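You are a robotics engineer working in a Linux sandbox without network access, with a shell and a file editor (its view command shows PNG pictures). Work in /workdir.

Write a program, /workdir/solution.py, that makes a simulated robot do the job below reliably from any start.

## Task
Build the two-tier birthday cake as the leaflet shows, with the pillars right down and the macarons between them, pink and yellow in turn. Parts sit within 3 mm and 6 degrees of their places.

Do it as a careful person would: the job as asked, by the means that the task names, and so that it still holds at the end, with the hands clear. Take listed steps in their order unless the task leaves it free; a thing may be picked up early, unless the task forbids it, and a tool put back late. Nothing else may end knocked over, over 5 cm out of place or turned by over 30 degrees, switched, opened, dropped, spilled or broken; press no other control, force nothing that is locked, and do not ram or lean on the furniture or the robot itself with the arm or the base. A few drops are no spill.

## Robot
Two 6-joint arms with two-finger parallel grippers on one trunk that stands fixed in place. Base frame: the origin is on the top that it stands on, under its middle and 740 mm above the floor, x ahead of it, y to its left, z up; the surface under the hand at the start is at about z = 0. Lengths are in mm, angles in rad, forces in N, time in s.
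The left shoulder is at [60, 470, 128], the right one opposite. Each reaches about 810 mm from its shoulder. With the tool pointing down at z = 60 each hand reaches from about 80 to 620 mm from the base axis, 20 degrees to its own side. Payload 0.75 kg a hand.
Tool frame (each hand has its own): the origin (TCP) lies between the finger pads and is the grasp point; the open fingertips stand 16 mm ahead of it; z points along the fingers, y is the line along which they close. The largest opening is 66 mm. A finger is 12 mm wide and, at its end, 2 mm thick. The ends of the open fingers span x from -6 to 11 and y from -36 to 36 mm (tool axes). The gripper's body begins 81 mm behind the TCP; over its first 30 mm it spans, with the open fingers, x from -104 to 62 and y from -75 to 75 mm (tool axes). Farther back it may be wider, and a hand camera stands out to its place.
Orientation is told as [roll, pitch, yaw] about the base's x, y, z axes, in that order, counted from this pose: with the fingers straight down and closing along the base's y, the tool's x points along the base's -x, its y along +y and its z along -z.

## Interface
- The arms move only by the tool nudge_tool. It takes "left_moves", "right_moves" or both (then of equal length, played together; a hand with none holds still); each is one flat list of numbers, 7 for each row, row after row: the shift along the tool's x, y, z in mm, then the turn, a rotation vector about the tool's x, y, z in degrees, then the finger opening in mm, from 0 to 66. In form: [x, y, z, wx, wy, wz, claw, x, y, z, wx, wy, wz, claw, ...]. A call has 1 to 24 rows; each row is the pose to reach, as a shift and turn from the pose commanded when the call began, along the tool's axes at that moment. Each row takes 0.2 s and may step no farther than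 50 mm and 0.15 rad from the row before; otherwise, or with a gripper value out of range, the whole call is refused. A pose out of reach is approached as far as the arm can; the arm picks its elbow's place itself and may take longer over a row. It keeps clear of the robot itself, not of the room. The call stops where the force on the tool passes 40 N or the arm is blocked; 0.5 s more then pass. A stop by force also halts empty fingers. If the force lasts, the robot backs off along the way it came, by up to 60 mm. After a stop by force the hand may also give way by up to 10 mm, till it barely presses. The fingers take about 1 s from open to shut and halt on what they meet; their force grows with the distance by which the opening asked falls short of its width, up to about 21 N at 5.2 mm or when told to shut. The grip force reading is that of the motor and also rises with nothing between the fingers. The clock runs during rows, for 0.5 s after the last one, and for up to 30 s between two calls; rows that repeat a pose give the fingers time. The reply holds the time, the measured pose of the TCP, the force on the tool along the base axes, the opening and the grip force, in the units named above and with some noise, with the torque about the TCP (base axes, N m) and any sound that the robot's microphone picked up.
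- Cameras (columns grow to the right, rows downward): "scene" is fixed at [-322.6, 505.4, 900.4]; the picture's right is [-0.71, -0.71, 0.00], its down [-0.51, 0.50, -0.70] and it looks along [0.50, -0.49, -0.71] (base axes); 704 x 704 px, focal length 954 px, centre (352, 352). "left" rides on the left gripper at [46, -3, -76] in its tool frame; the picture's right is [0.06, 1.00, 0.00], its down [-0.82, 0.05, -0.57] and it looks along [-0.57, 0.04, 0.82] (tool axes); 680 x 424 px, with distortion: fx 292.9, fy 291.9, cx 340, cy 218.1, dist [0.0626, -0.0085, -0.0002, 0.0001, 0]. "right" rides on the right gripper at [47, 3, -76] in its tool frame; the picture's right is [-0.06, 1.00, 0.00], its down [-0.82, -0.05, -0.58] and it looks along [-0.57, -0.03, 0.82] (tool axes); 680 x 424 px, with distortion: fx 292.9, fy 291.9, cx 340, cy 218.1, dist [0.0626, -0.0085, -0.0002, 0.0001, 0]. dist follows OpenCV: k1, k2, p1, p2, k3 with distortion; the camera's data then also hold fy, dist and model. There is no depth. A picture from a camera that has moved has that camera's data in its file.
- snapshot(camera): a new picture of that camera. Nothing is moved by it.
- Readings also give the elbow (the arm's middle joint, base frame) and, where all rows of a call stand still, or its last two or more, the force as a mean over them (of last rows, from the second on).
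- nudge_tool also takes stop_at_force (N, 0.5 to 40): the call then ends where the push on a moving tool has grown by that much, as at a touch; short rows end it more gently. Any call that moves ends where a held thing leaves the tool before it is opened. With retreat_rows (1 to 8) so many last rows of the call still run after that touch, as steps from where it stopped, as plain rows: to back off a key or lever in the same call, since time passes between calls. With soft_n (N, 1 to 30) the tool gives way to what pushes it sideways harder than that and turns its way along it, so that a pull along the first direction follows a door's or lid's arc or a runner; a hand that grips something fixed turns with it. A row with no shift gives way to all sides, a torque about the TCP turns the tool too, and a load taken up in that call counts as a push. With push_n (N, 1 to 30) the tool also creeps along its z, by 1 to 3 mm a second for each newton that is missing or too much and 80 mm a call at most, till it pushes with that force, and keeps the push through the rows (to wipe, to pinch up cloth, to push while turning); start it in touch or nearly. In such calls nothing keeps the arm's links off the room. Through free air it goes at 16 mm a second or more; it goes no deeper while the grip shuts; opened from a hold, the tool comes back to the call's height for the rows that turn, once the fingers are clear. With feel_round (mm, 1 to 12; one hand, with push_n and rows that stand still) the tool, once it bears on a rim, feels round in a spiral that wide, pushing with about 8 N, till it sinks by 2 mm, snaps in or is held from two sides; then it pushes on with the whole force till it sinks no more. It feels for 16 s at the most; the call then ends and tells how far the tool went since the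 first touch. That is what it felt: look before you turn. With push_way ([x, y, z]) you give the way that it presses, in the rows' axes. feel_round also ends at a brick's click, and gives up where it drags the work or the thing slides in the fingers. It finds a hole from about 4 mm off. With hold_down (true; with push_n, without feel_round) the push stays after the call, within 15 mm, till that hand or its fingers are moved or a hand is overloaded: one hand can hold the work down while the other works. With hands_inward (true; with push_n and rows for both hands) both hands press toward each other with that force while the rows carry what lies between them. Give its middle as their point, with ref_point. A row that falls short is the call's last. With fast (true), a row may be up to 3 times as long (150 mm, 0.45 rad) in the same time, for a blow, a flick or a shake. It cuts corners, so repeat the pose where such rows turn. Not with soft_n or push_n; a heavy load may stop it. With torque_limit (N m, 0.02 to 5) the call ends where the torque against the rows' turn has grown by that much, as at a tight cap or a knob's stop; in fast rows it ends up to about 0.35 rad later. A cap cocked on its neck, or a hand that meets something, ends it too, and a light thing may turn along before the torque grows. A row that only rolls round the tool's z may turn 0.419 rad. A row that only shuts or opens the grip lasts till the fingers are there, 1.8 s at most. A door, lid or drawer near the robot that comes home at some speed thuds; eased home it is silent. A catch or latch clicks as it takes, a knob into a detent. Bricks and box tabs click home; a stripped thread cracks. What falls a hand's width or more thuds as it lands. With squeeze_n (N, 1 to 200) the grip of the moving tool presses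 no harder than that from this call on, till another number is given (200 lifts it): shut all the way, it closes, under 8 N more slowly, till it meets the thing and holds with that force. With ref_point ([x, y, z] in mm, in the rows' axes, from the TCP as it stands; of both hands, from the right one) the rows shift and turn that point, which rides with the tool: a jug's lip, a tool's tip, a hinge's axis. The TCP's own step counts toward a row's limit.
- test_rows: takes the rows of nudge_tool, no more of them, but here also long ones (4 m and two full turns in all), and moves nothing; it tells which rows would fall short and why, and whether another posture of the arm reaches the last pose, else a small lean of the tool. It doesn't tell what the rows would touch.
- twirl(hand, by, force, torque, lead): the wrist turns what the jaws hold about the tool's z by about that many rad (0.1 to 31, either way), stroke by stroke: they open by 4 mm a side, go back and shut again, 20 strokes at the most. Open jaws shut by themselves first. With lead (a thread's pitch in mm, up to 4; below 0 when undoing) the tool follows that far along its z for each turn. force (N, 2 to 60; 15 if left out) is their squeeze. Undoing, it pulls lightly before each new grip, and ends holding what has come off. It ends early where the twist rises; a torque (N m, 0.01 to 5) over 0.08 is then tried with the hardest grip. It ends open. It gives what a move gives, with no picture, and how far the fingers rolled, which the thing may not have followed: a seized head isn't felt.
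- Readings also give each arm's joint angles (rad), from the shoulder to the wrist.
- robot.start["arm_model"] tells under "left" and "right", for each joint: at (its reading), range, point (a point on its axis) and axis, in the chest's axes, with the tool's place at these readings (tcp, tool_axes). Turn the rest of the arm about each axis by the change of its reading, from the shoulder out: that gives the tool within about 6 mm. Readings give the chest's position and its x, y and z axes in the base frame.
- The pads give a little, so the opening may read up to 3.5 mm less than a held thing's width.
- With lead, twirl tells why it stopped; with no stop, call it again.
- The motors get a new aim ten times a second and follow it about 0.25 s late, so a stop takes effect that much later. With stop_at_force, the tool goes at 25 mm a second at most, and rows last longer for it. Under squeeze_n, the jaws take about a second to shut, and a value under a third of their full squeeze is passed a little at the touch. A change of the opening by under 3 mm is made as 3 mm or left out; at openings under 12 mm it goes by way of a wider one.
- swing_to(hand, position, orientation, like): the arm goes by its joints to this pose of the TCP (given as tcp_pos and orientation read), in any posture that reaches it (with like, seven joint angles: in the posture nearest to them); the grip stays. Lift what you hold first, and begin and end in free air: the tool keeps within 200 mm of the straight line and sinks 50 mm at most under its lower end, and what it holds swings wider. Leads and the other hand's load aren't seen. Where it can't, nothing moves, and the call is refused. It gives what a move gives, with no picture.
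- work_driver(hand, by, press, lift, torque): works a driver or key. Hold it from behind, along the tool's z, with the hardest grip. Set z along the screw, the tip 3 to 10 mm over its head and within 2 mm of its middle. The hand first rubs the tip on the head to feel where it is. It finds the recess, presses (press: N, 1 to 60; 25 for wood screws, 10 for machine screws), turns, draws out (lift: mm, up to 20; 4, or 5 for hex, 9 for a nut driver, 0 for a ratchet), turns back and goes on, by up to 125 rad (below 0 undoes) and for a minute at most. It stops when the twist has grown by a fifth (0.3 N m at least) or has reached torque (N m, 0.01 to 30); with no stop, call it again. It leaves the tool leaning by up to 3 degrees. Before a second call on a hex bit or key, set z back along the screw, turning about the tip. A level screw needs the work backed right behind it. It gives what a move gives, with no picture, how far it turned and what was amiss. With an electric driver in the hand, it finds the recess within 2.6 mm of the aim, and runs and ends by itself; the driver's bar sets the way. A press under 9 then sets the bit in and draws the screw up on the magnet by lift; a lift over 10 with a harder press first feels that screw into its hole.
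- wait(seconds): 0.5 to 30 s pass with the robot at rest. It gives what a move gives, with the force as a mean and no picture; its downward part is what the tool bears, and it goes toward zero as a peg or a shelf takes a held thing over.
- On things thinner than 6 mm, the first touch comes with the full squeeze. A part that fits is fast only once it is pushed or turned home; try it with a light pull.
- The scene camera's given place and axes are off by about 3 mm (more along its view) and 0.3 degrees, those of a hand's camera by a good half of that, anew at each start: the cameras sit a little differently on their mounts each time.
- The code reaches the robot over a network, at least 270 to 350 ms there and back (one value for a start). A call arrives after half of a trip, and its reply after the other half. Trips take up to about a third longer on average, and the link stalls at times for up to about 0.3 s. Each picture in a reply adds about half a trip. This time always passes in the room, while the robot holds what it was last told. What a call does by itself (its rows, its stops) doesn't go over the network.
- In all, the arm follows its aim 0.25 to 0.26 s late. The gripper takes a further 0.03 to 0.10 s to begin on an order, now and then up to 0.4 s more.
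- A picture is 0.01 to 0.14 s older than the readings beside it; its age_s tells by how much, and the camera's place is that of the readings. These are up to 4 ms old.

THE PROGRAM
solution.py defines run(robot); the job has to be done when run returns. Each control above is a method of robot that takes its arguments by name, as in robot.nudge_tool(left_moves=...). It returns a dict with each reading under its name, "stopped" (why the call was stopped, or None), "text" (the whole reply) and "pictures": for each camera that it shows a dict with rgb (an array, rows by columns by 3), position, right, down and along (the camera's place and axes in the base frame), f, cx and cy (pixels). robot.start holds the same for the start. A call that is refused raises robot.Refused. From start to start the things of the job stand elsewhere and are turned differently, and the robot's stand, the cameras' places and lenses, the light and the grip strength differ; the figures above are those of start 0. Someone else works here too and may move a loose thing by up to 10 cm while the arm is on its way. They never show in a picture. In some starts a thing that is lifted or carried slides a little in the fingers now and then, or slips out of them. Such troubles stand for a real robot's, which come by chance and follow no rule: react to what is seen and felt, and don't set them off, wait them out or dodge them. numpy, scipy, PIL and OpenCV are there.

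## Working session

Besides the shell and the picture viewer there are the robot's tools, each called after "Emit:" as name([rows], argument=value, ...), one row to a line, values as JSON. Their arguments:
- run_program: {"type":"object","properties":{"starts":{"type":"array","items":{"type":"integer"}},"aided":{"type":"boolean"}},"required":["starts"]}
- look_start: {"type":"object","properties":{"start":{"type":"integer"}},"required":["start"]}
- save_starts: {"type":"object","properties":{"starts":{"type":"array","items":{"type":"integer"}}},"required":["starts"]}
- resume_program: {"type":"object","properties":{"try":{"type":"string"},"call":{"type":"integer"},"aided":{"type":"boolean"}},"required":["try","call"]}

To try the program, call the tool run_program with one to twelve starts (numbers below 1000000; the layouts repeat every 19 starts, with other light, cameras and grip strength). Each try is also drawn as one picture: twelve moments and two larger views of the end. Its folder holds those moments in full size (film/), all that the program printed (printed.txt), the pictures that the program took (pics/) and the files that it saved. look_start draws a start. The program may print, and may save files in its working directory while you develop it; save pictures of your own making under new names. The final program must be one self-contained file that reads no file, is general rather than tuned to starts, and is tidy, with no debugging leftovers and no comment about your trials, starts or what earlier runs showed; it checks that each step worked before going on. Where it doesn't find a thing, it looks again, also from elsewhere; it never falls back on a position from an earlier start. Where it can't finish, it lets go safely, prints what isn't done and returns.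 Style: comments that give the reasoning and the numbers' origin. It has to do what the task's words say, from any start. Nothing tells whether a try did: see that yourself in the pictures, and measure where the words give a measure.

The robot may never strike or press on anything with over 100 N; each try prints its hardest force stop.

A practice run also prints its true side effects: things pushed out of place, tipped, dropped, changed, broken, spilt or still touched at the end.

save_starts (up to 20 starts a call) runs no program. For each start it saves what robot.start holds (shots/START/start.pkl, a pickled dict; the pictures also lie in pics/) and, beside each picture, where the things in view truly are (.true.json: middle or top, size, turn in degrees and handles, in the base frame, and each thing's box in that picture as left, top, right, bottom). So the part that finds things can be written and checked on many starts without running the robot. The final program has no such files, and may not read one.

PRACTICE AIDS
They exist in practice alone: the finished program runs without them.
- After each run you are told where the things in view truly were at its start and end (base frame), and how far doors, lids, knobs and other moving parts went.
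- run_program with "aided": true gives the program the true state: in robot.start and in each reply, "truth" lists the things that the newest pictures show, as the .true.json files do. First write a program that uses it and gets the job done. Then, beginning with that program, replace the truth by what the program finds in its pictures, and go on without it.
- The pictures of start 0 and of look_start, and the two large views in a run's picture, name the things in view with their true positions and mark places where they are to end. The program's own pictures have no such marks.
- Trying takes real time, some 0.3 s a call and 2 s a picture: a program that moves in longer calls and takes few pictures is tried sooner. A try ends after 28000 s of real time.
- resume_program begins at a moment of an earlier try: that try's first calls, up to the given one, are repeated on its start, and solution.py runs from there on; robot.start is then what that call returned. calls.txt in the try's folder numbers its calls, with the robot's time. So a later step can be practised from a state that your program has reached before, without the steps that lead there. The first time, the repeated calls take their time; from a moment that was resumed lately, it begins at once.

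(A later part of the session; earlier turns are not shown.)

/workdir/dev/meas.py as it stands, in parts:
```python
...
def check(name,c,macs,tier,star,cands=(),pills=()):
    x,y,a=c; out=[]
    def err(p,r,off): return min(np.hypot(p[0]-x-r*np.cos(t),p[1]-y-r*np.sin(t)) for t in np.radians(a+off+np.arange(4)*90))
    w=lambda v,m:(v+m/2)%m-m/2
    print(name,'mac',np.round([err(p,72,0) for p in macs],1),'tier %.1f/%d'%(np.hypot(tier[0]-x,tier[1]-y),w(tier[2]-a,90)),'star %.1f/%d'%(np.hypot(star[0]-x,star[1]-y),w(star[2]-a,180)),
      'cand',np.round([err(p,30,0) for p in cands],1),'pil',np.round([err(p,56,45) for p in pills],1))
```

```bash
cd /workdir && cat dev/m082.py; sed -n 1,80p dev/meas.py; ls runs | tail -15
```

```text
from meas import check
check(150,(311,50,-105),[(330,120),(241,69),(293,-20),(380,33)],(310,50,-105),(310,50,78),[(281,57),(317,79),(339,43),(302,21)],[(338,2),(262,22)])
check(151,(189,-10,-85),[(196,-82),(117,-16),(260,-5)],(189,-10,-84),(189,-11,-85),[(187,20),(192,-41),(160,-14),(219,-8)],[(233,-45),(154,-53),(146,26)])
check(152,(265,-46,-90),[(266,-119),(194,-46)],(265,-46,-90),(264,-46,91),[(264,-17),(295,-47),(235,-46),(264,-76)],[(304,-85),(225,-86),(225,-6)])
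check(153,(299,59,-92),[(296,-12),(227,61)],(299,58,-92),(298,58,88),[(300,88),(297,28),(269,60),(328,57)],[(258,21)])
check(154,(292,-92,86),[(222,-87),(287,-163)],(292,-91,-95),(291,-91,85),[(322,-94),(294,-61),(262,-89),(289,-122)],[(329,-134),(250,-128)])
check(155,(328,19,-87),[(324,90),(331,-53),(257,15)],(328,19,-87),(328,18,94),[(357,20),(327,49),(298,17),(329,-12)],[(290,-22),(286,57)])
check(156,(368,6,-96),[(441,-1),(360,-67),(296,13)],(368,6,-96),(369,6,85),[(398,2),(365,-24),(372,36),(338,10)],[(324,-29),(332,50)])
check(157,(223,12,-90),[(151,12),(223,-60),(295,12)],(222,12,-90),(222,11,91),[(223,-19),(221,42),(192,11),(252,12)],[(183,-28),(263,-28)])
check(158,(364,-35,-86),[(293,-41),(370,-108),(436,-32)],(363,-36,-86),(364,-36,95),[(393,-33),(362,-5),(334,-38),(365,-66)],[(406,-72),(322,2),(327,-77)])
check(159,(243,63,-94),[(248,133),(315,58),(238,-8),(171,68)],(242,63,-94),(242,63,88),[(213,65),(241,32),(244,92),(272,60)],[(279,21)])
check(160,(310,0,-90),[(310,72),(238,0),(310,-72)],(310,-1,-89),(310,-1,90),[(340,0),(310,-31),(280,-1),(310,30)],[(270,39),(270,-40)])
check(161,(350,57,-88),[(346,129),(278,54),(351,-16)],(349,58,-88),(349,57,94),[(379,59),(319,56),(351,28),(348,88)])
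import numpy as np
def check(name,c,macs,tier,star,cands=(),pills=()):
    x,y,a=c; out=[]
    def err(p,r,off): return min(np.hypot(p[0]-x-r*np.cos(t),p[1]-y-r*np.sin(t)) for t in np.radians(a+off+np.arange(4)*90))
    w=lambda v,m:(v+m/2)%m-m/2
    print(name,'mac',np.round([err(p,72,0) for p in macs],1),'tier %.1f/%d'%(np.hypot(tier[0]-x,tier[1]-y),w(tier[2]-a,90)),'star %.1f/%d'%(np.hypot(star[0]-x,star[1]-y),w(star[2]-a,180)),
      'cand',np.round([err(p,30,0) for p in cands],1),'pil',np.round([err(p,56,45) for p in pills],1))
081_start124
081_start127
081_start145
082_start150
082_start151
082_start152
082_start153
082_start154
082_start155
082_start156
082_start157
082_start158
082_start159
082_start160
082_start161
```

Emit:
run_program(starts=[162,163,164,165,166,167,168,169,170,171,172,173])

```text
start 162: the program ran to its end; ended at 935 s after 513 calls; force stops 0; side effects: none; picture: runs/084_start162/film.png
truly, at the start (base frame, mm): large blue cake middle [319.0, -41.0, 35.0], turned -180.0 degrees; white cake pillar middle [201.0, 270.0, 59.0], turned -70.0 degrees; white cake pillar middle [217.0, 228.0, 59.0], turned -70.0 degrees; white cake pillar middle [232.0, 186.0, 59.0], turned -70.0 degrees; white cake pillar middle [248.0, 144.0, 59.0], turned -70.0 degrees; pink macaron middle [149.0, -114.0, 11.0], turned -73.0 degrees; yellow macaron middle [145.0, -225.0, 11.0], turned -83.0 degrees; pink macaron middle [199.0, -311.0, 11.0], turned 68.0 degrees; yellow macaron middle [381.0, -389.0, 11.0], turned -56.0 degrees; small white cake middle [373.0, -278.0, 69.0], turned -98.0 degrees; red candle middle [429.0, 298.0, 45.0], turned -119.0 degrees; red candle middle [410.0, 263.0, 45.0], turned -119.0 degrees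; red candle middle [371.0, 193.0, 45.0], turned -119.0 degrees; red candle middle [351.0, 158.0, 45.0], turned -119.0 degrees; gold star topper middle [312.0, 287.0, 6.0], turned -124.0 degrees; steel riser ring middle [373.0, -278.0, 25.0], turned -98.0 degrees
truly, at the end (base frame, mm): large blue cake middle [319.0, -41.0, 35.0], turned -180.0 degrees; white cake pillar middle [359.0, -80.0, 67.0], turned -27.0 degrees; white cake pillar middle [280.0, -80.0, 67.0], turned -44.0 degrees; white cake pillar middle [279.0, -1.0, 67.0], turned -59.0 degrees; yellow macaron middle [247.0, -40.0, 81.0], turned 111.0 degrees; pink macaron middle [320.0, -113.0, 81.0], turned 23.0 degrees; small white cake middle [319.0, -41.0, 141.0], turned -90.0 degrees; red candle middle [349.0, -41.0, 186.0], turned -104.0 degrees; red candle middle [289.0, -41.0, 186.0], turned 30.0 degrees; red candle middle [318.0, -11.0, 186.0], turned -45.0 degrees; red candle middle [318.0, -71.0, 186.0], turned -60.0 degrees; gold star topper middle [319.0, -41.0, 204.0], turned 90.0 degrees; steel riser ring middle [373.0, -278.0, 25.0], turned -98.0 degrees; pillar block middle [223.0, 207.0, 18.0], turned -69.0 degrees; candle block middle [390.0, 227.0, 13.0], turned -119.0 degrees
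The cake is built.

start 163: the program ran to its end; ended at 931 s after 513 calls; force stops 0; side effects: none; picture: runs/084_start163/film.png
truly, at the start (base frame, mm): large blue cake middle [323.0, 7.0, 35.0], turned -95.0 degrees; white cake pillar middle [266.0, 342.0, 59.0], turned -101.0 degrees; white cake pillar middle [258.0, 297.0, 59.0], turned -101.0 degrees; white cake pillar middle [249.0, 253.0, 59.0], turned -101.0 degrees; white cake pillar middle [240.0, 209.0, 59.0], turned -101.0 degrees; pink macaron middle [152.0, -164.0, 11.0], turned -155.0 degrees; yellow macaron middle [222.0, -241.0, 11.0], turned -104.0 degrees; pink macaron middle [331.0, -394.0, 11.0], turned 143.0 degrees; yellow macaron middle [234.0, -171.0, 11.0], turned -111.0 degrees; small white cake middle [349.0, -235.0, 69.0], turned -66.0 degrees; red candle middle [391.0, 348.0, 45.0], turned -71.0 degrees; red candle middle [404.0, 310.0, 45.0], turned -71.0 degrees; red candle middle [430.0, 234.0, 45.0], turned -71.0 degrees; red candle middle [443.0, 196.0, 45.0], turned -71.0 degrees; gold star topper middle [140.0, 244.0, 6.0], turned 14.0 degrees; steel riser ring middle [349.0, -235.0, 25.0], turned -66.0 degrees
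truly, at the end (base frame, mm): large blue cake middle [323.0, 7.0, 35.0], turned -95.0 degrees; white cake pillar middle [359.0, -36.0, 67.0], turned -95.0 degrees; white cake pillar middle [280.0, -29.0, 67.0], turned -95.0 degrees; white cake pillar middle [287.0, 50.0, 67.0], turned -126.0 degrees; pink macaron middle [317.0, -64.0, 81.0], turned 122.0 degrees; yellow macaron middle [253.0, 13.0, 81.0], turned -86.0 degrees; small white cake middle [323.0, 7.0, 141.0], turned -95.0 degrees; red candle middle [326.0, 37.0, 186.0], turned -34.0 degrees; red candle middle [321.0, -23.0, 186.0], turned -109.0 degrees; red candle middle [353.0, 4.0, 186.0], turned -64.0 degrees; red candle middle [293.0, 9.0, 186.0], turned -35.0 degrees; gold star topper middle [323.0, 6.0, 204.0], turned 87.0 degrees; pillar block middle [253.0, 274.0, 18.0], turned -100.0 degrees; steel riser ring middle [349.0, -235.0, 25.0], turned -66.0 degrees; candle block middle [416.0, 272.0, 13.0], turned -71.0 degrees
The cake is built.

start 164: the program ran to its end; ended at 993 s after 533 calls; force stops 0; side effects: none; picture: runs/084_start164/film.png
truly, at the start (base frame, mm): large blue cake middle [316.0, -49.0, 35.0], turned -91.0 degrees; white cake pillar middle [148.0, 204.0, 59.0], turned -108.0 degrees; white cake pillar middle [135.0, 161.0, 59.0], turned -108.0 degrees; white cake pillar middle [121.0, 118.0, 59.0], turned -108.0 degrees; white cake pillar middle [107.0, 75.0, 59.0], turned -108.0 degrees; pink macaron middle [190.0, -224.0, 11.0], turned -85.0 degrees; yellow macaron middle [226.0, -297.0, 11.0], turned -102.0 degrees; pink macaron middle [296.0, -384.0, 11.0], turned -87.0 degrees; yellow macaron middle [120.0, -315.0, 11.0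], turned -73.0 degrees; small white cake middle [390.0, -312.0, 69.0], turned -89.0 degrees; red candle middle [265.0, 276.0, 45.0], turned -90.0 degrees; red candle middle [265.0, 236.0, 45.0], turned -90.0 degrees; red candle middle [264.0, 156.0, 45.0], turned -90.0 degrees; red candle middle [264.0, 116.0, 45.0], turned -90.0 degrees; gold star topper middle [388.0, 296.0, 6.0], turned 58.0 degrees; candle block middle [265.0, 196.0, 13.0], turned -90.0 degrees
truly, at the end (base frame, mm): large blue cake middle [316.0, -49.0, 35.0], turned -91.0 degrees; white cake pillar middle [275.0, -87.0, 67.0], turned -60.0 degrees; white cake pillar middle [277.0, -8.0, 67.0], turned -106.0 degrees; yellow macaron middle [388.0, -49.0, 81.0], turned -58.0 degrees; pink macaron middle [315.0, -120.0, 81.0], turned -103.0 degrees; yellow macaron middle [245.0, -47.0, 81.0], turned 77.0 degrees; small white cake middle [315.0, -49.0, 141.0], turned -91.0 degrees; red candle middle [345.0, -50.0, 186.0], turned -46.0 degrees; red candle middle [285.0, -49.0, 186.0], turned 74.0 degrees; red candle middle [316.0, -19.0, 186.0], turned -1.0 degrees; red candle middle [315.0, -80.0, 186.0], turned -31.0 degrees; gold star topper middle [316.0, -49.0, 204.0], turned 91.0 degrees; steel riser ring middle [390.0, -312.0, 25.0], turned -89.0 degrees; candle block middle [264.0, 196.0, 13.0], turned -90.0 degrees; pillar block middle [129.0, 140.0, 18.0], turned -107.0 degrees; side plate middle [590.0, 480.0, 10.0], turned -90.0 degrees
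The cake is built.

start 165: the program ran to its end; ended at 1032 s after 573 calls; force stops 0; side effects: none; picture: runs/084_start165/film.png
truly, at the start (base frame, mm): large blue cake middle [318.0, -31.0, 35.0], turned -88.0 degrees; white cake pillar middle [307.0, 279.0, 59.0], turned -91.0 degrees; white cake pillar middle [306.0, 234.0, 59.0], turned -91.0 degrees; white cake pillar middle [306.0, 189.0, 59.0], turned -91.0 degrees; white cake pillar middle [306.0, 144.0, 59.0], turned -91.0 degrees; pink macaron middle [150.0, -185.0, 11.0], turned 150.0 degrees; yellow macaron middle [265.0, -229.0, 11.0], turned -77.0 degrees; pink macaron middle [181.0, -407.0, 11.0], turned -93.0 degrees; yellow macaron middle [170.0, -331.0, 11.0], turned -119.0 degrees; small white cake middle [381.0, -314.0, 69.0], turned -97.0 degrees; red candle middle [495.0, 287.0, 45.0], turned -107.0 degrees; red candle middle [483.0, 249.0, 45.0], turned -107.0 degrees; red candle middle [459.0, 173.0, 45.0], turned -107.0 degrees; red candle middle [448.0, 134.0, 45.0], turned -107.0 degrees; gold star topper middle [127.0, 231.0, 6.0], turned 136.0 degrees; steel riser ring middle [381.0, -314.0, 25.0], turned -97.0 degrees
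truly, at the end (base frame, mm): large blue cake middle [318.0, -31.0, 35.0], turned -88.0 degrees; white cake pillar middle [280.0, -72.0, 67.0], turned -73.0 degrees; pink macaron middle [316.0, 40.0, 81.0], turned 135.0 degrees; pink macaron middle [321.0, -104.0, 81.0], turned 149.0 degrees; yellow macaron middle [247.0, -34.0, 81.0], turned -2.0 degrees; small white cake middle [319.0, -32.0, 141.0], turned -88.0 degrees; red candle middle [348.0, -31.0, 186.0], turned -104.0 degrees; red candle middle [319.0, -62.0, 186.0], turned -88.0 degrees; red candle middle [289.0, -33.0, 186.0], turned -134.0 degrees; red candle middle [317.0, -2.0, 186.0], turned 167.0 degrees; gold star topper middle [319.0, -32.0, 204.0], turned 94.0 degrees; steel riser ring middle [381.0, -314.0, 25.0], turned -97.0 degrees; pillar block middle [304.0, 212.0, 18.0], turned -90.0 degrees; candle block middle [471.0, 211.0, 13.0], turned -106.0 degrees
Setback: the yellow macaron is not where it was
The cake is built.

start 166: the program ran to its end; ended at 989 s after 516 calls; force stops 0; side effects: none; picture: runs/084_start166/film.png
truly, at the start (base frame, mm): large blue cake middle [203.0, -37.0, 35.0], turned -95.0 degrees; white cake pillar middle [157.0, 299.0, 59.0], turned -115.0 degrees; white cake pillar middle [138.0, 258.0, 59.0], turned -115.0 degrees; white cake pillar middle [119.0, 217.0, 59.0], turned -115.0 degrees; white cake pillar middle [100.0, 176.0, 59.0], turned -115.0 degrees; pink macaron middle [-1.0, -113.0, 11.0], turned 38.0 degrees; yellow macaron middle [219.0, -240.0, 11.0], turned -93.0 degrees; pink macaron middle [139.0, -298.0, 11.0], turned -95.0 degrees; yellow macaron middle [62.0, -284.0, 11.0], turned 136.0 degrees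; small white cake middle [253.0, -330.0, 69.0], turned -114.0 degrees; red candle middle [255.0, 308.0, 45.0], turned -81.0 degrees; red candle middle [261.0, 269.0, 45.0], turned -75.0 degrees; red candle middle [274.0, 189.0, 45.0], turned -81.0 degrees; red candle middle [280.0, 150.0, 45.0], turned -81.0 degrees; gold star topper middle [342.0, 265.0, 6.0], turned -38.0 degrees; cake leaflet middle [479.0, 13.0, 133.0], turned -98.0 degrees
truly, at the end (base frame, mm): large blue cake middle [203.0, -37.0, 35.0], turned -95.0 degrees; white cake pillar middle [167.0, 6.0, 67.0], turned 115.0 degrees; white cake pillar middle [160.0, -73.0, 67.0], turned 116.0 degrees; white cake pillar middle [239.0, -80.0, 67.0], turned 101.0 degrees; yellow macaron middle [132.0, -31.0, 81.0], turned -38.0 degrees; pink macaron middle [197.0, -107.0, 81.0], turned 51.0 degrees; yellow macaron middle [274.0, -43.0, 81.0], turned 101.0 degrees; small white cake middle [202.0, -37.0, 141.0], turned -95.0 degrees; red candle middle [205.0, -7.0, 186.0], turned 70.0 degrees; red candle middle [232.0, -40.0, 186.0], turned -32.0 degrees; red candle middle [173.0, -34.0, 186.0], turned 129.0 degrees; red candle middle [199.0, -66.0, 186.0], turned -110.0 degrees; gold star topper middle [202.0, -37.0, 204.0], turned 83.0 degrees; steel riser ring middle [253.0, -330.0, 25.0], turned -114.0 degrees; candle block middle [267.0, 229.0, 13.0], turned -81.0 degrees; pillar block middle [128.0, 238.0, 18.0], turned -116.0 degrees
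The cake is built.

start 167: the program ran to its end; ended at 1089 s after 563 calls; force stops 0; side effects: none; picture: runs/084_start167/film.png
truly, at the start (base frame, mm): large blue cake middle [254.0, -12.0, 35.0], turned -85.0 degrees; white cake pillar middle [174.0, 299.0, 59.0], turned -111.0 degrees; white cake pillar middle [158.0, 257.0, 59.0], turned -111.0 degrees; white cake pillar middle [142.0, 215.0, 59.0], turned -111.0 degrees; white cake pillar middle [126.0, 173.0, 59.0], turned -111.0 degrees; pink macaron middle [279.0, -179.0, 11.0], turned -73.0 degrees; pink macaron middle [345.0, -386.0, 11.0], turned -121.0 degrees; yellow macaron middle [168.0, -234.0, 11.0], turned -90.0 degrees; small white cake middle [384.0, -281.0, 69.0], turned -78.0 degrees; red candle middle [363.0, 306.0, 45.0], turned -64.0 degrees; red candle middle [380.0, 270.0, 45.0], turned -64.0 degrees; red candle middle [415.0, 198.0, 45.0], turned -64.0 degrees; red candle middle [433.0, 162.0, 45.0], turned -64.0 degrees; gold star topper middle [241.0, 415.0, 6.0], turned -135.0 degrees; candle block middle [398.0, 234.0, 13.0], turned -64.0 degrees; steel riser ring middle [384.0, -281.0, 25.0], turned -78.0 degrees
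truly, at the end (base frame, mm): large blue cake middle [254.0, -12.0, 35.0], turned -85.0 degrees; white cake pillar middle [297.0, -49.0, 67.0], turned -85.0 degrees; white cake pillar middle [219.0, -55.0, 67.0], turned -70.0 degrees; pink macaron middle [261.0, -84.0, 81.0], turned 67.0 degrees; yellow macaron middle [326.0, -6.0, 81.0], turned 128.0 degrees; yellow macaron middle [182.0, -18.0, 81.0], turned -54.0 degrees; small white cake middle [254.0, -13.0, 141.0], turned -86.0 degrees; red candle middle [252.0, 17.0, 186.0], turned 4.0 degrees; red candle middle [225.0, -15.0, 186.0], turned 64.0 degrees; red candle middle [284.0, -10.0, 186.0], turned -55.0 degrees; red candle middle [257.0, -42.0, 186.0], turned -56.0 degrees; gold star topper middle [254.0, -13.0, 204.0], turned 94.0 degrees; steel riser ring middle [384.0, -281.0, 25.0], turned -78.0 degrees; pillar block middle [148.0, 236.0, 18.0], turned -111.0 degrees; candle block middle [397.0, 234.0, 13.0], turned -65.0 degrees
The cake is built.

start 168: the program ran to its end; ended at 990 s after 534 calls; force stops 0; side effects: none; picture: runs/084_start168/film.png
truly, at the start (base frame, mm): large blue cake middle [239.0, -4.0, 35.0], turned -99.0 degrees; white cake pillar middle [165.0, 316.0, 59.0], turned -63.0 degrees; white cake pillar middle [185.0, 276.0, 59.0], turned -63.0 degrees; white cake pillar middle [206.0, 236.0, 59.0], turned -63.0 degrees; white cake pillar middle [226.0, 196.0, 59.0], turned -63.0 degrees; pink macaron middle [47.0, -162.0, 11.0], turned 37.0 degrees; yellow macaron middle [119.0, -219.0, 11.0], turned -90.0 degrees; pink macaron middle [192.0, -400.0, 11.0], turned -67.0 degrees; yellow macaron middle [183.0, -193.0, 11.0], turned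 -2.0 degrees; small white cake middle [267.0, -289.0, 69.0], turned -109.0 degrees; red candle middle [300.0, 340.0, 45.0], turned -90.0 degrees; red candle middle [300.0, 300.0, 45.0], turned -90.0 degrees; red candle middle [300.0, 220.0, 45.0], turned -90.0 degrees; red candle middle [300.0, 180.0, 45.0], turned -90.0 degrees; gold star topper middle [367.0, 378.0, 6.0], turned 21.0 degrees; cake leaflet middle [537.0, 33.0, 133.0], turned -82.0 degrees
truly, at the end (base frame, mm): large blue cake middle [239.0, -4.0, 35.0], turned -99.0 degrees; white cake pillar middle [272.0, -49.0, 67.0], turned -38.0 degrees; pink macaron middle [250.0, 67.0, 81.0], turned 26.0 degrees; yellow macaron middle [168.0, 7.0, 81.0], turned -84.0 degrees; pink macaron middle [229.0, -74.0, 81.0], turned -105.0 degrees; small white cake middle [239.0, -4.0, 141.0], turned -99.0 degrees; red candle middle [269.0, -8.0, 186.0], turned -68.0 degrees; red candle middle [234.0, -34.0, 186.0], turned 67.0 degrees; red candle middle [244.0, 26.0, 186.0], turned -38.0 degrees; red candle middle [210.0, 0.0, 186.0], turned 127.0 degrees; gold star topper middle [239.0, -4.0, 204.0], turned 83.0 degrees; steel riser ring middle [267.0, -289.0, 25.0], turned -109.0 degrees; candle block middle [300.0, 260.0, 13.0], turned -90.0 degrees; pillar block middle [195.0, 257.0, 18.0], turned -63.0 degrees; lid middle [590.0, -550.0, 93.0], turned -102.0 degrees; side plate middle [540.0, 530.0, 10.0], turned -90.0 degrees
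The cake is built.

start 169: the program ran to its end; ended at 1005 s after 551 calls; force stops 0; side effects: none; picture: runs/084_start169/film.png
truly, at the start (base frame, mm): large blue cake middle [311.0, 50.0, 35.0], turned -105.0 degrees; white cake pillar middle [239.0, 370.0, 59.0], turned -64.0 degrees; white cake pillar middle [259.0, 329.0, 59.0], turned -64.0 degrees; white cake pillar middle [278.0, 289.0, 59.0], turned -64.0 degrees; white cake pillar middle [298.0, 248.0, 59.0], turned -64.0 degrees; pink macaron middle [314.0, -134.0, 11.0], turned -107.0 degrees; yellow macaron middle [186.0, -135.0, 11.0], turned -93.0 degrees; pink macaron middle [199.0, -305.0, 11.0], turned -104.0 degrees; yellow macaron middle [367.0, -302.0, 11.0], turned -73.0 degrees; small white cake middle [437.0, -202.0, 69.0], turned -103.0 degrees; red candle middle [400.0, 390.0, 45.0], turned -90.0 degrees; red candle middle [400.0, 350.0, 45.0], turned -90.0 degrees; red candle middle [400.0, 270.0, 45.0], turned -90.0 degrees; red candle middle [400.0, 230.0, 45.0], turned -90.0 degrees; gold star topper middle [315.0, 476.0, 6.0], turned 84.0 degrees; steel riser ring middle [437.0, -202.0, 25.0], turned -103.0 degrees
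truly, at the end (base frame, mm): large blue cake middle [311.0, 50.0, 35.0], turned -105.0 degrees; white cake pillar middle [262.0, 22.0, 67.0], turned -74.0 degrees; white cake pillar middle [282.0, 99.0, 67.0], turned -88.0 degrees; pink macaron middle [329.0, 120.0, 81.0], turned -167.0 degrees; yellow macaron middle [242.0, 70.0, 81.0], turned -3.0 degrees; pink macaron middle [293.0, -18.0, 81.0], turned -162.0 degrees; small white cake middle [310.0, 50.0, 141.0], turned -105.0 degrees; red candle middle [302.0, 20.0, 186.0], turned -120.0 degrees; red candle middle [339.0, 42.0, 186.0], turned 120.0 degrees; red candle middle [318.0, 78.0, 186.0], turned -45.0 degrees; red candle middle [282.0, 57.0, 186.0], turned -61.0 degrees; gold star topper middle [310.0, 50.0, 204.0], turned 76.0 degrees; pillar block middle [266.0, 309.0, 18.0], turned -63.0 degrees; candle block middle [400.0, 310.0, 13.0], turned -90.0 degrees; steel riser ring middle [437.0, -202.0, 25.0], turned -103.0 degrees
The cake is built.

start 170: the program ran to its end; ended at 1154 s after 600 calls; force stops 0; side effects: none; picture: runs/084_start170/film.png
truly, at the start (base frame, mm): large blue cake middle [189.0, -10.0, 35.0], turned -85.0 degrees; white cake pillar middle [229.0, 348.0, 59.0], turned -95.0 degrees; white cake pillar middle [225.0, 304.0, 59.0], turned -95.0 degrees; white cake pillar middle [221.0, 259.0, 59.0], turned -95.0 degrees; white cake pillar middle [217.0, 214.0, 59.0], turned -95.0 degrees; pink macaron middle [140.0, -175.0, 11.0], turned -99.0 degrees; yellow macaron middle [59.0, -191.0, 11.0], turned -79.0 degrees; pink macaron middle [238.0, -381.0, 11.0], turned -60.0 degrees; yellow macaron middle [134.0, -245.0, 11.0], turned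 -97.0 degrees; small white cake middle [257.0, -250.0, 69.0], turned -93.0 degrees; red candle middle [310.0, 356.0, 45.0], turned -90.0 degrees; red candle middle [310.0, 316.0, 45.0], turned -90.0 degrees; red candle middle [310.0, 236.0, 45.0], turned -90.0 degrees; red candle middle [310.0, 196.0, 45.0], turned -90.0 degrees; gold star topper middle [94.0, 310.0, 6.0], turned -118.0 degrees; steel riser ring middle [257.0, -250.0, 25.0], turned -93.0 degrees
truly, at the end (base frame, mm): large blue cake middle [189.0, -10.0, 35.0], turned -85.0 degrees; white cake pillar middle [232.0, -45.0, 67.0], turned -115.0 degrees; white cake pillar middle [153.0, -53.0, 67.0], turned -129.0 degrees; white cake pillar middle [146.0, 26.0, 67.0], turned -40.0 degrees; yellow macaron middle [117.0, -16.0, 81.0], turned -74.0 degrees; pink macaron middle [195.0, -82.0, 81.0], turned -99.0 degrees; yellow macaron middle [260.0, -4.0, 81.0], turned 58.0 degrees; small white cake middle [189.0, -10.0, 141.0], turned -85.0 degrees; red candle middle [159.0, -13.0, 186.0], turned 125.0 degrees; red candle middle [191.0, -40.0, 186.0], turned 169.0 degrees; red candle middle [186.0, 19.0, 186.0], turned 96.0 degrees; red candle middle [219.0, -8.0, 186.0], turned 21.0 degrees; gold star topper middle [189.0, -10.0, 204.0], turned 92.0 degrees; pillar block middle [222.0, 282.0, 18.0], turned -94.0 degrees; steel riser ring middle [257.0, -250.0, 25.0], turned -93.0 degrees; candle block middle [309.0, 276.0, 13.0], turned -90.0 degrees
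The cake is built.

start 171: the program ran to its end; ended at 1141 s after 630 calls; force stops 0; side effects: none; picture: runs/084_start171/film.png
truly, at the start (base frame, mm): large blue cake middle [265.0, -46.0, 35.0], turned -90.0 degrees; white cake pillar middle [96.0, 230.0, 59.0], turned -125.0 degrees; white cake pillar middle [70.0, 193.0, 59.0], turned -125.0 degrees; white cake pillar middle [44.0, 156.0, 59.0], turned -125.0 degrees; white cake pillar middle [18.0, 119.0, 59.0], turned -125.0 degrees; pink macaron middle [67.0, -107.0, 11.0], turned -16.0 degrees; yellow macaron middle [204.0, -205.0, 11.0], turned -86.0 degrees; pink macaron middle [261.0, -478.0, 11.0], turned -76.0 degrees; yellow macaron middle [214.0, -386.0, 11.0], turned 76.0 degrees; small white cake middle [299.0, -274.0, 69.0], turned -106.0 degrees; red candle middle [327.0, 275.0, 45.0], turned -64.0 degrees; red candle middle [345.0, 239.0, 45.0], turned -64.0 degrees; red candle middle [380.0, 167.0, 45.0], turned -64.0 degrees; red candle middle [398.0, 131.0, 45.0], turned -64.0 degrees; gold star topper middle [211.0, 407.0, 6.0], turned 178.0 degrees; candle block middle [363.0, 203.0, 13.0], turned -64.0 degrees
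truly, at the end (base frame, mm): large blue cake middle [265.0, -46.0, 35.0], turned -90.0 degrees; white cake pillar middle [304.0, -85.0, 67.0], turned -45.0 degrees; white cake pillar middle [225.0, -86.0, 67.0], turned -60.0 degrees; pink macaron middle [265.0, -119.0, 81.0], turned -77.0 degrees; yellow macaron middle [193.0, -46.0, 81.0], turned -175.0 degrees; small white cake middle [265.0, -47.0, 141.0], turned -90.0 degrees; red candle middle [264.0, -17.0, 186.0], turned 14.0 degrees; red candle middle [295.0, -47.0, 186.0], turned -15.0 degrees; red candle middle [235.0, -47.0, 186.0], turned -2.0 degrees; red candle middle [264.0, -77.0, 186.0], turned -59.0 degrees; gold star topper middle [265.0, -47.0, 204.0], turned 90.0 degrees; steel riser ring middle [299.0, -274.0, 25.0], turned -106.0 degrees; candle block middle [362.0, 202.0, 13.0], turned -64.0 degrees; pillar block middle [56.0, 176.0, 18.0], turned -125.0 degrees; side plate middle [540.0, 480.0, 10.0], turned -90.0 degrees; cake leaflet middle [552.0, -142.0, 133.0], turned -93.0 degrees
The cake is built.

start 172: the program ran to its end; ended at 979 s after 524 calls; force stops 0; side effects: none; picture: runs/084_start172/film.png
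truly, at the start (base frame, mm): large blue cake middle [299.0, 59.0, 35.0], turned -92.0 degrees; white cake pillar middle [221.0, 380.0, 59.0], turned -100.0 degrees; white cake pillar middle [213.0, 336.0, 59.0], turned -100.0 degrees; white cake pillar middle [205.0, 291.0, 59.0], turned -100.0 degrees; white cake pillar middle [197.0, 247.0, 59.0], turned -100.0 degrees; pink macaron middle [351.0, -106.0, 11.0], turned -82.0 degrees; yellow macaron middle [178.0, -178.0, 11.0], turned -75.0 degrees; pink macaron middle [144.0, -273.0, 11.0], turned -129.0 degrees; yellow macaron middle [207.0, -266.0, 11.0], turned -84.0 degrees; small white cake middle [356.0, -193.0, 69.0], turned -102.0 degrees; red candle middle [337.0, 411.0, 45.0], turned -69.0 degrees; red candle middle [352.0, 373.0, 45.0], turned -69.0 degrees; red candle middle [380.0, 298.0, 45.0], turned -69.0 degrees; red candle middle [394.0, 261.0, 45.0], turned -69.0 degrees; gold star topper middle [440.0, 256.0, 6.0], turned -166.0 degrees; candle block middle [366.0, 336.0, 13.0], turned -69.0 degrees
truly, at the end (base frame, mm): large blue cake middle [299.0, 59.0, 35.0], turned -92.0 degrees; white cake pillar middle [258.0, 21.0, 67.0], turned -122.0 degrees; pink macaron middle [296.0, -12.0, 81.0], turned 89.0 degrees; yellow macaron middle [228.0, 61.0, 81.0], turned 167.0 degrees; small white cake middle [299.0, 59.0, 141.0], turned -92.0 degrees; red candle middle [300.0, 89.0, 186.0], turned -17.0 degrees; red candle middle [269.0, 60.0, 186.0], turned 73.0 degrees; red candle middle [298.0, 30.0, 186.0], turned 94.0 degrees; red candle middle [328.0, 57.0, 186.0], turned -33.0 degrees; gold star topper middle [299.0, 59.0, 204.0], turned 90.0 degrees; pillar block middle [207.0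, 314.0, 18.0], turned -100.0 degrees; candle block middle [365.0, 335.0, 13.0], turned -70.0 degrees; steel riser ring middle [356.0, -193.0, 25.0], turned -102.0 degrees
The cake is built.

start 173: the program ran to its end; ended at 899 s after 502 calls; force stops 0; side effects: none; picture: runs/084_start173/film.png
truly, at the start (base frame, mm): large blue cake middle [292.0, -92.0, 35.0], turned 86.0 degrees; white cake pillar middle [302.0, 218.0, 59.0], turned -84.0 degrees; white cake pillar middle [307.0, 174.0, 59.0], turned -84.0 degrees; white cake pillar middle [312.0, 129.0, 59.0], turned -84.0 degrees; white cake pillar middle [317.0, 84.0, 59.0], turned -84.0 degrees; pink macaron middle [260.0, -258.0, 11.0], turned -117.0 degrees; yellow macaron middle [357.0, -297.0, 11.0], turned -61.0 degrees; pink macaron middle [197.0, -382.0, 11.0], turned -125.0 degrees; yellow macaron middle [281.0, -448.0, 11.0], turned -112.0 degrees; small white cake middle [380.0, -386.0, 69.0], turned -110.0 degrees; red candle middle [398.0, 249.0, 45.0], turned -86.0 degrees; red candle middle [401.0, 209.0, 45.0], turned -86.0 degrees; red candle middle [406.0, 129.0, 45.0], turned -86.0 degrees; red candle middle [409.0, 89.0, 45.0], turned -86.0 degrees; gold star topper middle [491.0, -70.0, 6.0], turned 39.0 degrees; pillar block middle [309.0, 151.0, 18.0], turned -84.0 degrees
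truly, at the end (base frame, mm): large blue cake middle [292.0, -92.0, 35.0], turned 86.0 degrees; white cake pillar middle [250.0, -128.0, 67.0], turned -80.0 degrees; white cake pillar middle [335.0, -55.0, 67.0], turned -52.0 degrees; white cake pillar middle [256.0, -49.0, 67.0], turned -125.0 degrees; pink macaron middle [298.0, -20.0, 81.0], turned -167.0 degrees; yellow macaron middle [221.0, -86.0, 81.0], turned 9.0 degrees; pink macaron middle [286.0, -163.0, 81.0], turned 81.0 degrees; yellow macaron middle [364.0, -97.0, 81.0], turned -40.0 degrees; small white cake middle [292.0, -92.0, 141.0], turned -94.0 degrees; red candle middle [323.0, -94.0, 186.0], turned -78.0 degrees; red candle middle [295.0, -62.0, 186.0], turned -34.0 degrees; red candle middle [262.0, -89.0, 186.0], turned -33.0 degrees; red candle middle [290.0, -122.0, 186.0], turned -110.0 degrees; gold star topper middle [292.0, -92.0, 204.0], turned 87.0 degrees; steel riser ring middle [380.0, -386.0, 25.0], turned -110.0 degrees; pillar block middle [310.0, 151.0, 18.0], turned -84.0 degrees
The cake is built.
```

```bash
cd /workdir && cp solution.py dev/solution_084.py && cp -r src dev/src_084 && cat > dev/m084.py <<'E'
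from meas import check
check(162,(319,-41,-180),[(247,-40),(320,-113)],(319,-41,-90),(319,-41,90),[(349,-41),(289,-41),(318,-11),(318,-71)],[(359,-80),(280,-80),(279,-1)])
check(163,(323,7,-95),[(317,-64),(253,13)],(323,7,-95),(323,6,87),[(326,37),(321,-23),(353,4),(293,9)],[(359,-36),(280,-29),(287,50)])
check(164,(316,-49,-91),[(388,-49),(315,-120),(245,-47)],(315,-49,-91),(316,-49,91),[(345,-50),(285,-49),(316,-19),(315,-80)],[(275,-87),(277,-8)])
check(165,(318,-31,-88),[(316,40),(321,-104),(247,-34)],(319,-32,-88),(319,-32,94),[(348,-31),(319,-62),(289,-33),(317,-2)],[(280,-72)])
check(166,(203,-37,-95),[(132,-31),(197,-107),(274,-43)],(202,-37,-95),(202,-37,83),[(205,-7),(232,-40),(173,-34),(199,-66)],[(167,6),(160,-73),(239,-80)])
check(167,(254,-12,-85),[(261,-84),(326,-6),(182,-18)],(254,-13,-86),(254,-13,94),[(252,17),(225,-15),(284,-10),(257,-42)],[(297,-49),(219,-55)])
check(168,(239,-4,-99),[(250,67),(168,7),(229,-74)],(239,-4,-99),(239,-4,83),[(269,-8),(234,-34),(244,26),(210,0)],[(272,-49)])
check(169,(311,50,-105),[(329,120),(242,70),(293,-18)],(310,50,-105),(310,50,76),[(302,20),(339,42),(318,78),(282,57)],[(262,22),(282,99)])
check(170,(189,-10,-85),[(117,-16),(195,-82),(260,-4)],(189,-10,-85),(189,-10,92),[(159,-13),(191,-40),(186,19),(219,-8)],[(232,-45),(153,-53),(146,26)])
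check(171,(265,-46,-90),[(265,-119),(193,-46)],(265,-47,-90),(265,-47,90),[(264,-17),(295,-47),(235,-47),(264,-77)],[(304,-85),(225,-86)])
check(172,(299,59,-92),[(296,-12),(228,61)],(299,59,-92),(299,59,90),[(300,89),(269,60),(298,30),(328,57)],[(258,21)])
check(173,(292,-92,86),[(298,-20),(221,-86),(286,-163),(364,-97)],(292,-92,-94),(292,-92,87),[(323,-94),(295,-62),(262,-89),(290,-122)],[(250,-128),(335,-55),(256,-49)])
E
cd dev && python3 m084.py; cd ..; for k in 162 163 164 165 166 167 168 169 170 171 172 173; do echo "== $k"; cat runs/084_start$k/printed.txt | head -20; done; ls runs/084_start162 runs/084_start162/film
```

```text
162 mac [1. 1.] tier 0.0/0 star 0.0/-90 cand [0. 0. 1. 1.] pil [0.7 0.8 0.6]
163 mac [0.8 1.7] tier 0.0/0 star 1.0/2 cand [0.4 0.6 0.4 0.6] pil [0.1 0.1 0.1]
164 mac [1.3 1.  1.2] tier 1.0/0 star 0.0/2 cand [1.1 1.1 0.5 1.1] pil [1.2 0.7]
165 mac [1.1 1.2 1.1] tier 1.4/0 star 1.4/2 cand [1.  1.  1.4 1. ] pil [0.2]
166 mac [0.8 1.7 0.8] tier 1.0/0 star 1.0/-2 cand [0.6 1.  0.4 1.6] pil [0.1 0.1 0.1]
167 mac [0.8 0.4 0.4] tier 1.0/-1 star 1.0/-1 cand [1.1 1.  0.6 0.4] pil [1. 1.]
168 mac [0.3 0.3 1.7] tier 0.0/0 star 0.0/2 cand [0.8 0.5 0.5 0.9] pil [0.3]
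169 mac [0.8 1.5 1.7] tier 1.0/0 star 1.0/1 cand [1.6 1.  1.2 0.8] pil [0.5 1.1]
170 mac [0.4 0.4 0.8] tier 0.0/0 star 0.0/-3 cand [0.4 0.6 1.  0.6] pil [1.  0.1 0.1]
171 mac [1. 0.] tier 1.0/0 star 1.0/0 cand [1.4 1.  1.  1.4] pil [0.8 0.6]
172 mac [1.1 1.1] tier 0.0/0 star 0.0/2 cand [0.1 0.1 1.  1.4] pil [0.2]
173 mac [1.  1.3 1.3 0.2] tier 0.0/0 star 0.0/1 cand [1.1 0.9 0.9 0.1] pil [0.8 0.8 1. ]
== 162
The cake is built.
== 163
The cake is built.
== 164
The cake is built.
== 165
Setback: the yellow macaron is not where it was
The cake is built.
== 166
The cake is built.
== 167
The cake is built.
== 168
The cake is built.
== 169
The cake is built.
== 170
The cake is built.
== 171
The cake is built.
== 172
The cake is built.
== 173
The cake is built.
runs/084_start162:
calls.txt
film
film.png
pics
printed.txt
solution.py

runs/084_start162/film:
00_0s.png
01_26s.png
02_79s.png
03_104s.png
04_166s.png
05_233s.png
06_291s.png
07_406s.png
08_502s.png
09_626s.png
10_858s.png
11_935s.png
```

View /workdir/runs/084_start162/film.png

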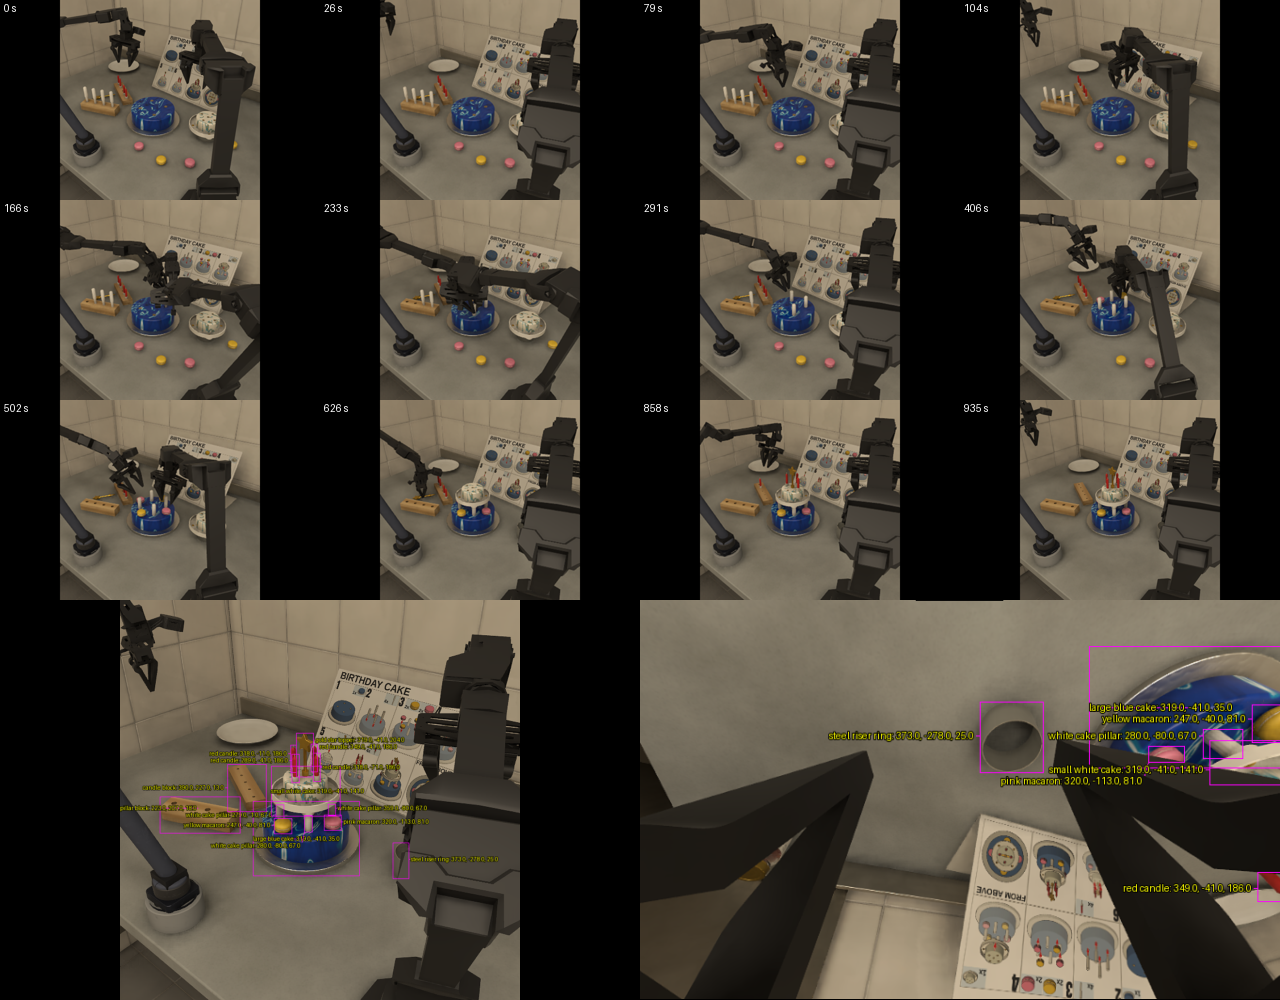

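Emit:
look_start(start=162)

```text
time_s: 0.0
left_tcp_pos: [330.3, 124.3, 235.2]
left_orientation: [0.017, 0.014, -0.007]
left_contact_force: [-0.1, 0.5, 0.0]
left_ft_torque: [-0.01, 0.0, 0.01]
left_opening: 66.0
left_gripper_force: 0.1
left_joint angles: [0.906, 0.3, 0.0, 1.143, 0.0, 1.721, 0.899]
left_elbow: [150.0, 355.0, 397.0]
right_tcp_pos: [356.4, -216.6, 236.3]
right_orientation: [-0.014, 0.017, 0.004]
right_contact_force: [0.0, 0.1, 0.1]
right_ft_torque: [0.01, -0.03, 0.01]
right_opening: 66.0
right_gripper_force: 0.0
right_joint angles: [0.707, 0.119, 0.0, 1.395, 0.0, 1.651, 0.702]
right_elbow: [132.0, -408.1, 419.1]
chest position: [-0.1, -0.1, 128.0]
chest axes: [[1.0, -0.0002, 0.0], [0.0002, 1.0, 0.0], [0.0, 0.0, 1.0]]
pictures: runs/085_start162/pics/000_scene.png, runs/085_start162/pics/000_right.png, runs/085_start162/pics/000_left.png
```

```bash
cd /workdir && sed -n 1,140p solution.py
```

```text
"""Builds the two-tier birthday cake: pillars, macarons, top tier, star and candles, in the leaflet's order.

The arms are centimetres from their readings, so all is done by the hands' cameras. They first find the things and
calibrate the arms on them. Then one hand carries each part while the other watches from the side, and the part is
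lowered only when both see it over its seat. After a setback everything is looked for anew, and the work goes on.
"""

import copy
import itertools

import cv2
import numpy as np
from scipy.spatial.distance import cdist
from scipy.spatial.transform import Rotation

# ------------------------------------------------------------------------------------------------
# Geometry. A pose is a 4 x 4 matrix; lengths are in mm.
# ------------------------------------------------------------------------------------------------

UP = np.array([0.0, 0.0, 1.0])
FINGERS_DOWN = np.diag([-1.0, 1.0, -1.0])      # the tool's axes at the orientation [0, 0, 0]
NONE = (-np.inf, None)                         # the score and the choice where there is no choice


def turn(vector):
    return cv2.Rodrigues(np.asarray(vector, float))[0]


def turn_of(matrix):
    return Rotation.from_matrix(matrix[:3, :3]).as_rotvec()


def pose(place=(0, 0, 0), axes=None):
    result = np.eye(4)
    result[:3, 3] = place
    if axes is not None:
        result[:3, :3] = axes
    return result


def inverse(frame):
    return pose(-frame[:3, :3].T @ frame[:3, 3], frame[:3, :3].T)


def apply(frame, points):
    return np.asarray(points, float) @ frame[:3, :3].T + frame[:3, 3]


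def shifted(frame, shift):
    return pose(frame[:3, 3] + shift, frame[:3, :3])


def small(six):
    """The pose of a shift (first three) and a rotation vector (last three)."""
    return pose(six[:3], turn(six[3:]))


def six_of(frame):
    return np.r_[frame[:3, 3], turn_of(frame)]


def about_z(angle):
    return turn(UP * angle)


def heading(angle):
    return np.array([np.cos(angle), np.sin(angle), 0.0])


def bearing(vector):
    return np.arctan2(vector[1], vector[0])


def wrap(angle, period=2 * np.pi):
    return (angle + period / 2) % period - period / 2


def length(vector):
    return float(np.linalg.norm(vector))


def unit(vector):
    return np.asarray(vector, float) / max(length(vector), 1e-9)


def squared_up(axes):
    """The rotation nearest to axes that were given with few digits."""
    left, _, right = np.linalg.svd(np.asarray(axes, float))
    return left @ right


def angle_about(axis, start, end):
    """The turn about the axis that brings one direction as near as can be to another."""
    return np.arctan2(axis @ np.cross(start, end), start @ end - (start @ axis) * (end @ axis))


def between(start, end, part):
    swing = turn_of(end[:3, :3] @ start[:3, :3].T)
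    return pose(start[:3, 3] + part * (end[:3, 3] - start[:3, 3]), turn(swing * part) @ start[:3, :3])


def tool_axes(yaw, lean=0.0):
    """Fingers down, closing across the heading `yaw`, their tips leaning toward it by `lean`."""
    return about_z(yaw) @ turn([0, -lean, 0]) @ FINGERS_DOWN


def best(choices):
    """The (score, choice) pair with the highest score."""
    return max([NONE, *choices], key=lambda choice: choice[0])


class Unknown:
    """A few numbers to be estimated: what they are expected to be, how surely, and the best value so far."""

    def __init__(self, expected, spread):
        self.expected, self.value = np.array(expected, float), np.array(expected, float)
        self.cov = np.diag(np.square(spread, dtype=float))

    @property
    def spread(self):
        return np.sqrt(np.diag(self.cov))


# ------------------------------------------------------------------------------------------------
# The arms
# ------------------------------------------------------------------------------------------------

JOINTS = [0, 1, 3, 4, 5, 6]       # of the seven angles in a reading, the third is no joint
WIDE_OPEN = 66.0
ASTRAY = 40.0                     # mm from where it should have come to; friction makes half of that at full reach
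# The elbow is straight at 0.2 rad and the wrist at 0; the last of the reach is kept for sag and corrections.
LEAST_ELBOW, LEAST_WRIST = 0.5, 0.18
FOLDED_ELBOW = 2.0                # only from here on can the hand come near to its own arm

# A joint comes to rest short of its command by its friction, and beyond it by its sag (rad, the
# sag per unit of Arm.load). These are starting values; each arm learns the rest as it moves.
FRICTION = np.array([5.0, 12.0, 8.0, 3.0, 3.0, 5.0]) * 1e-3
SAG = np.array([0.0, 2.8, 3.3, 15.0, 5.0, 0.0]) * 1e-3
# A joint is left alone where its move would shift the fingers by under about a quarter of a mm.
DEAD_BAND = np.array([0.5, 0.6, 0.8, 1.5, 1.5, 4.0]) * 1e-3
```

View /workdir/runs/085_start162/pics/000_scene.png

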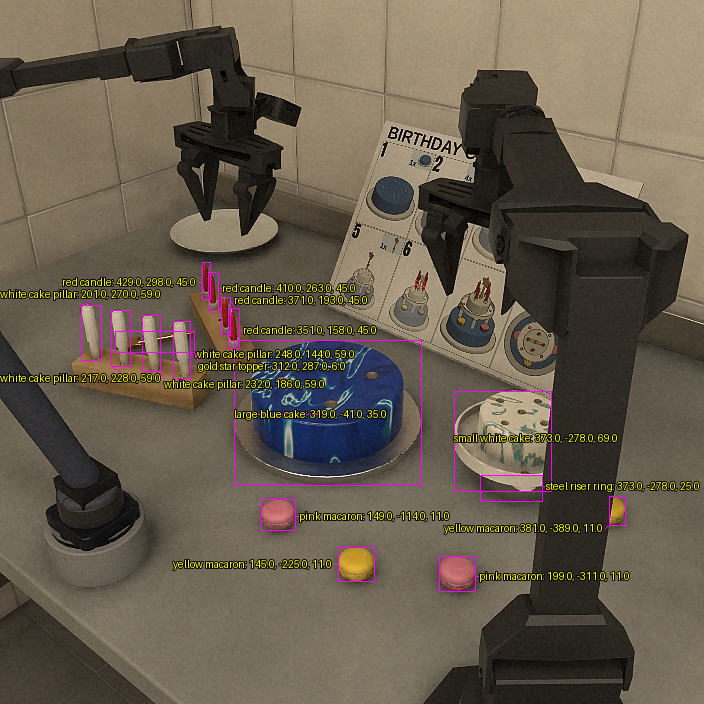

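```bash
cd /workdir && grep -n -i "leaflet\|quarter\|pink" solution.py | head -40; ls runs/084_start162/pics | tail -20
```

```text
1:"""Builds the two-tier birthday cake: pillars, macarons, top tier, star and candles, in the leaflet's order.
139:# A joint is left alone where its move would shift the fingers by under about a quarter of a mm.
457:TINTS = {"blue": (2, 0, 0.15), "pink": (0, 1, 0.08), "red": (0, 1, 0.25), "yellow": (1, 2, 0.13), "gold": (1, 2, 0.13),
560:    if kind == "pink":
824:# The things. Their sizes are measured on the parts; their places on the leaflet's "from above".
890:            for colour in ("pink", "yellow")}
919:# The leaflet's frame is at the middle of its lower edge, x into it. It faces the robot and leans back.
920:LEAFLET_FACE = pose((0, 0, 0), turn([0, np.radians(25), 0]))
921:LEAFLET = Shape("leaflet", [("white", apply(LEAFLET_FACE, cuboid(0.5, 210, 0, 297)))],
922:                [slab(50, 210, -50, 297, seat=LEAFLET_FACE @ pose([50, 0, 0]))],
1052:    """The signed distance from the quarter plane where both are below zero."""
1497:        self.stock = [self.cake, Thing(LEAFLET, NOWHERE), self.tier]
1628:        things = [thing for thing in self.things if thing.pieces and thing.shape is not LEAFLET]
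2028:    """One part of the leaflet's steps: what goes where on which cake."""
2052:    def read_leaflet(self):
2059:            steps.append(Step(MACARONS["pink" if abs(place[1]) > 1 else "yellow"], self.cake, place))
2163:                    self.steps = self.read_leaflet()
536_left.json
536_left.png
537_right.json
537_right.png
541_left.json
541_left.png
542_right.json
542_right.png
550_left.json
550_left.png
551_right.json
551_right.png
554_left.json
554_left.png
556_left.json
556_left.png
559_right.json
559_right.png
561_right.json
561_right.png
```

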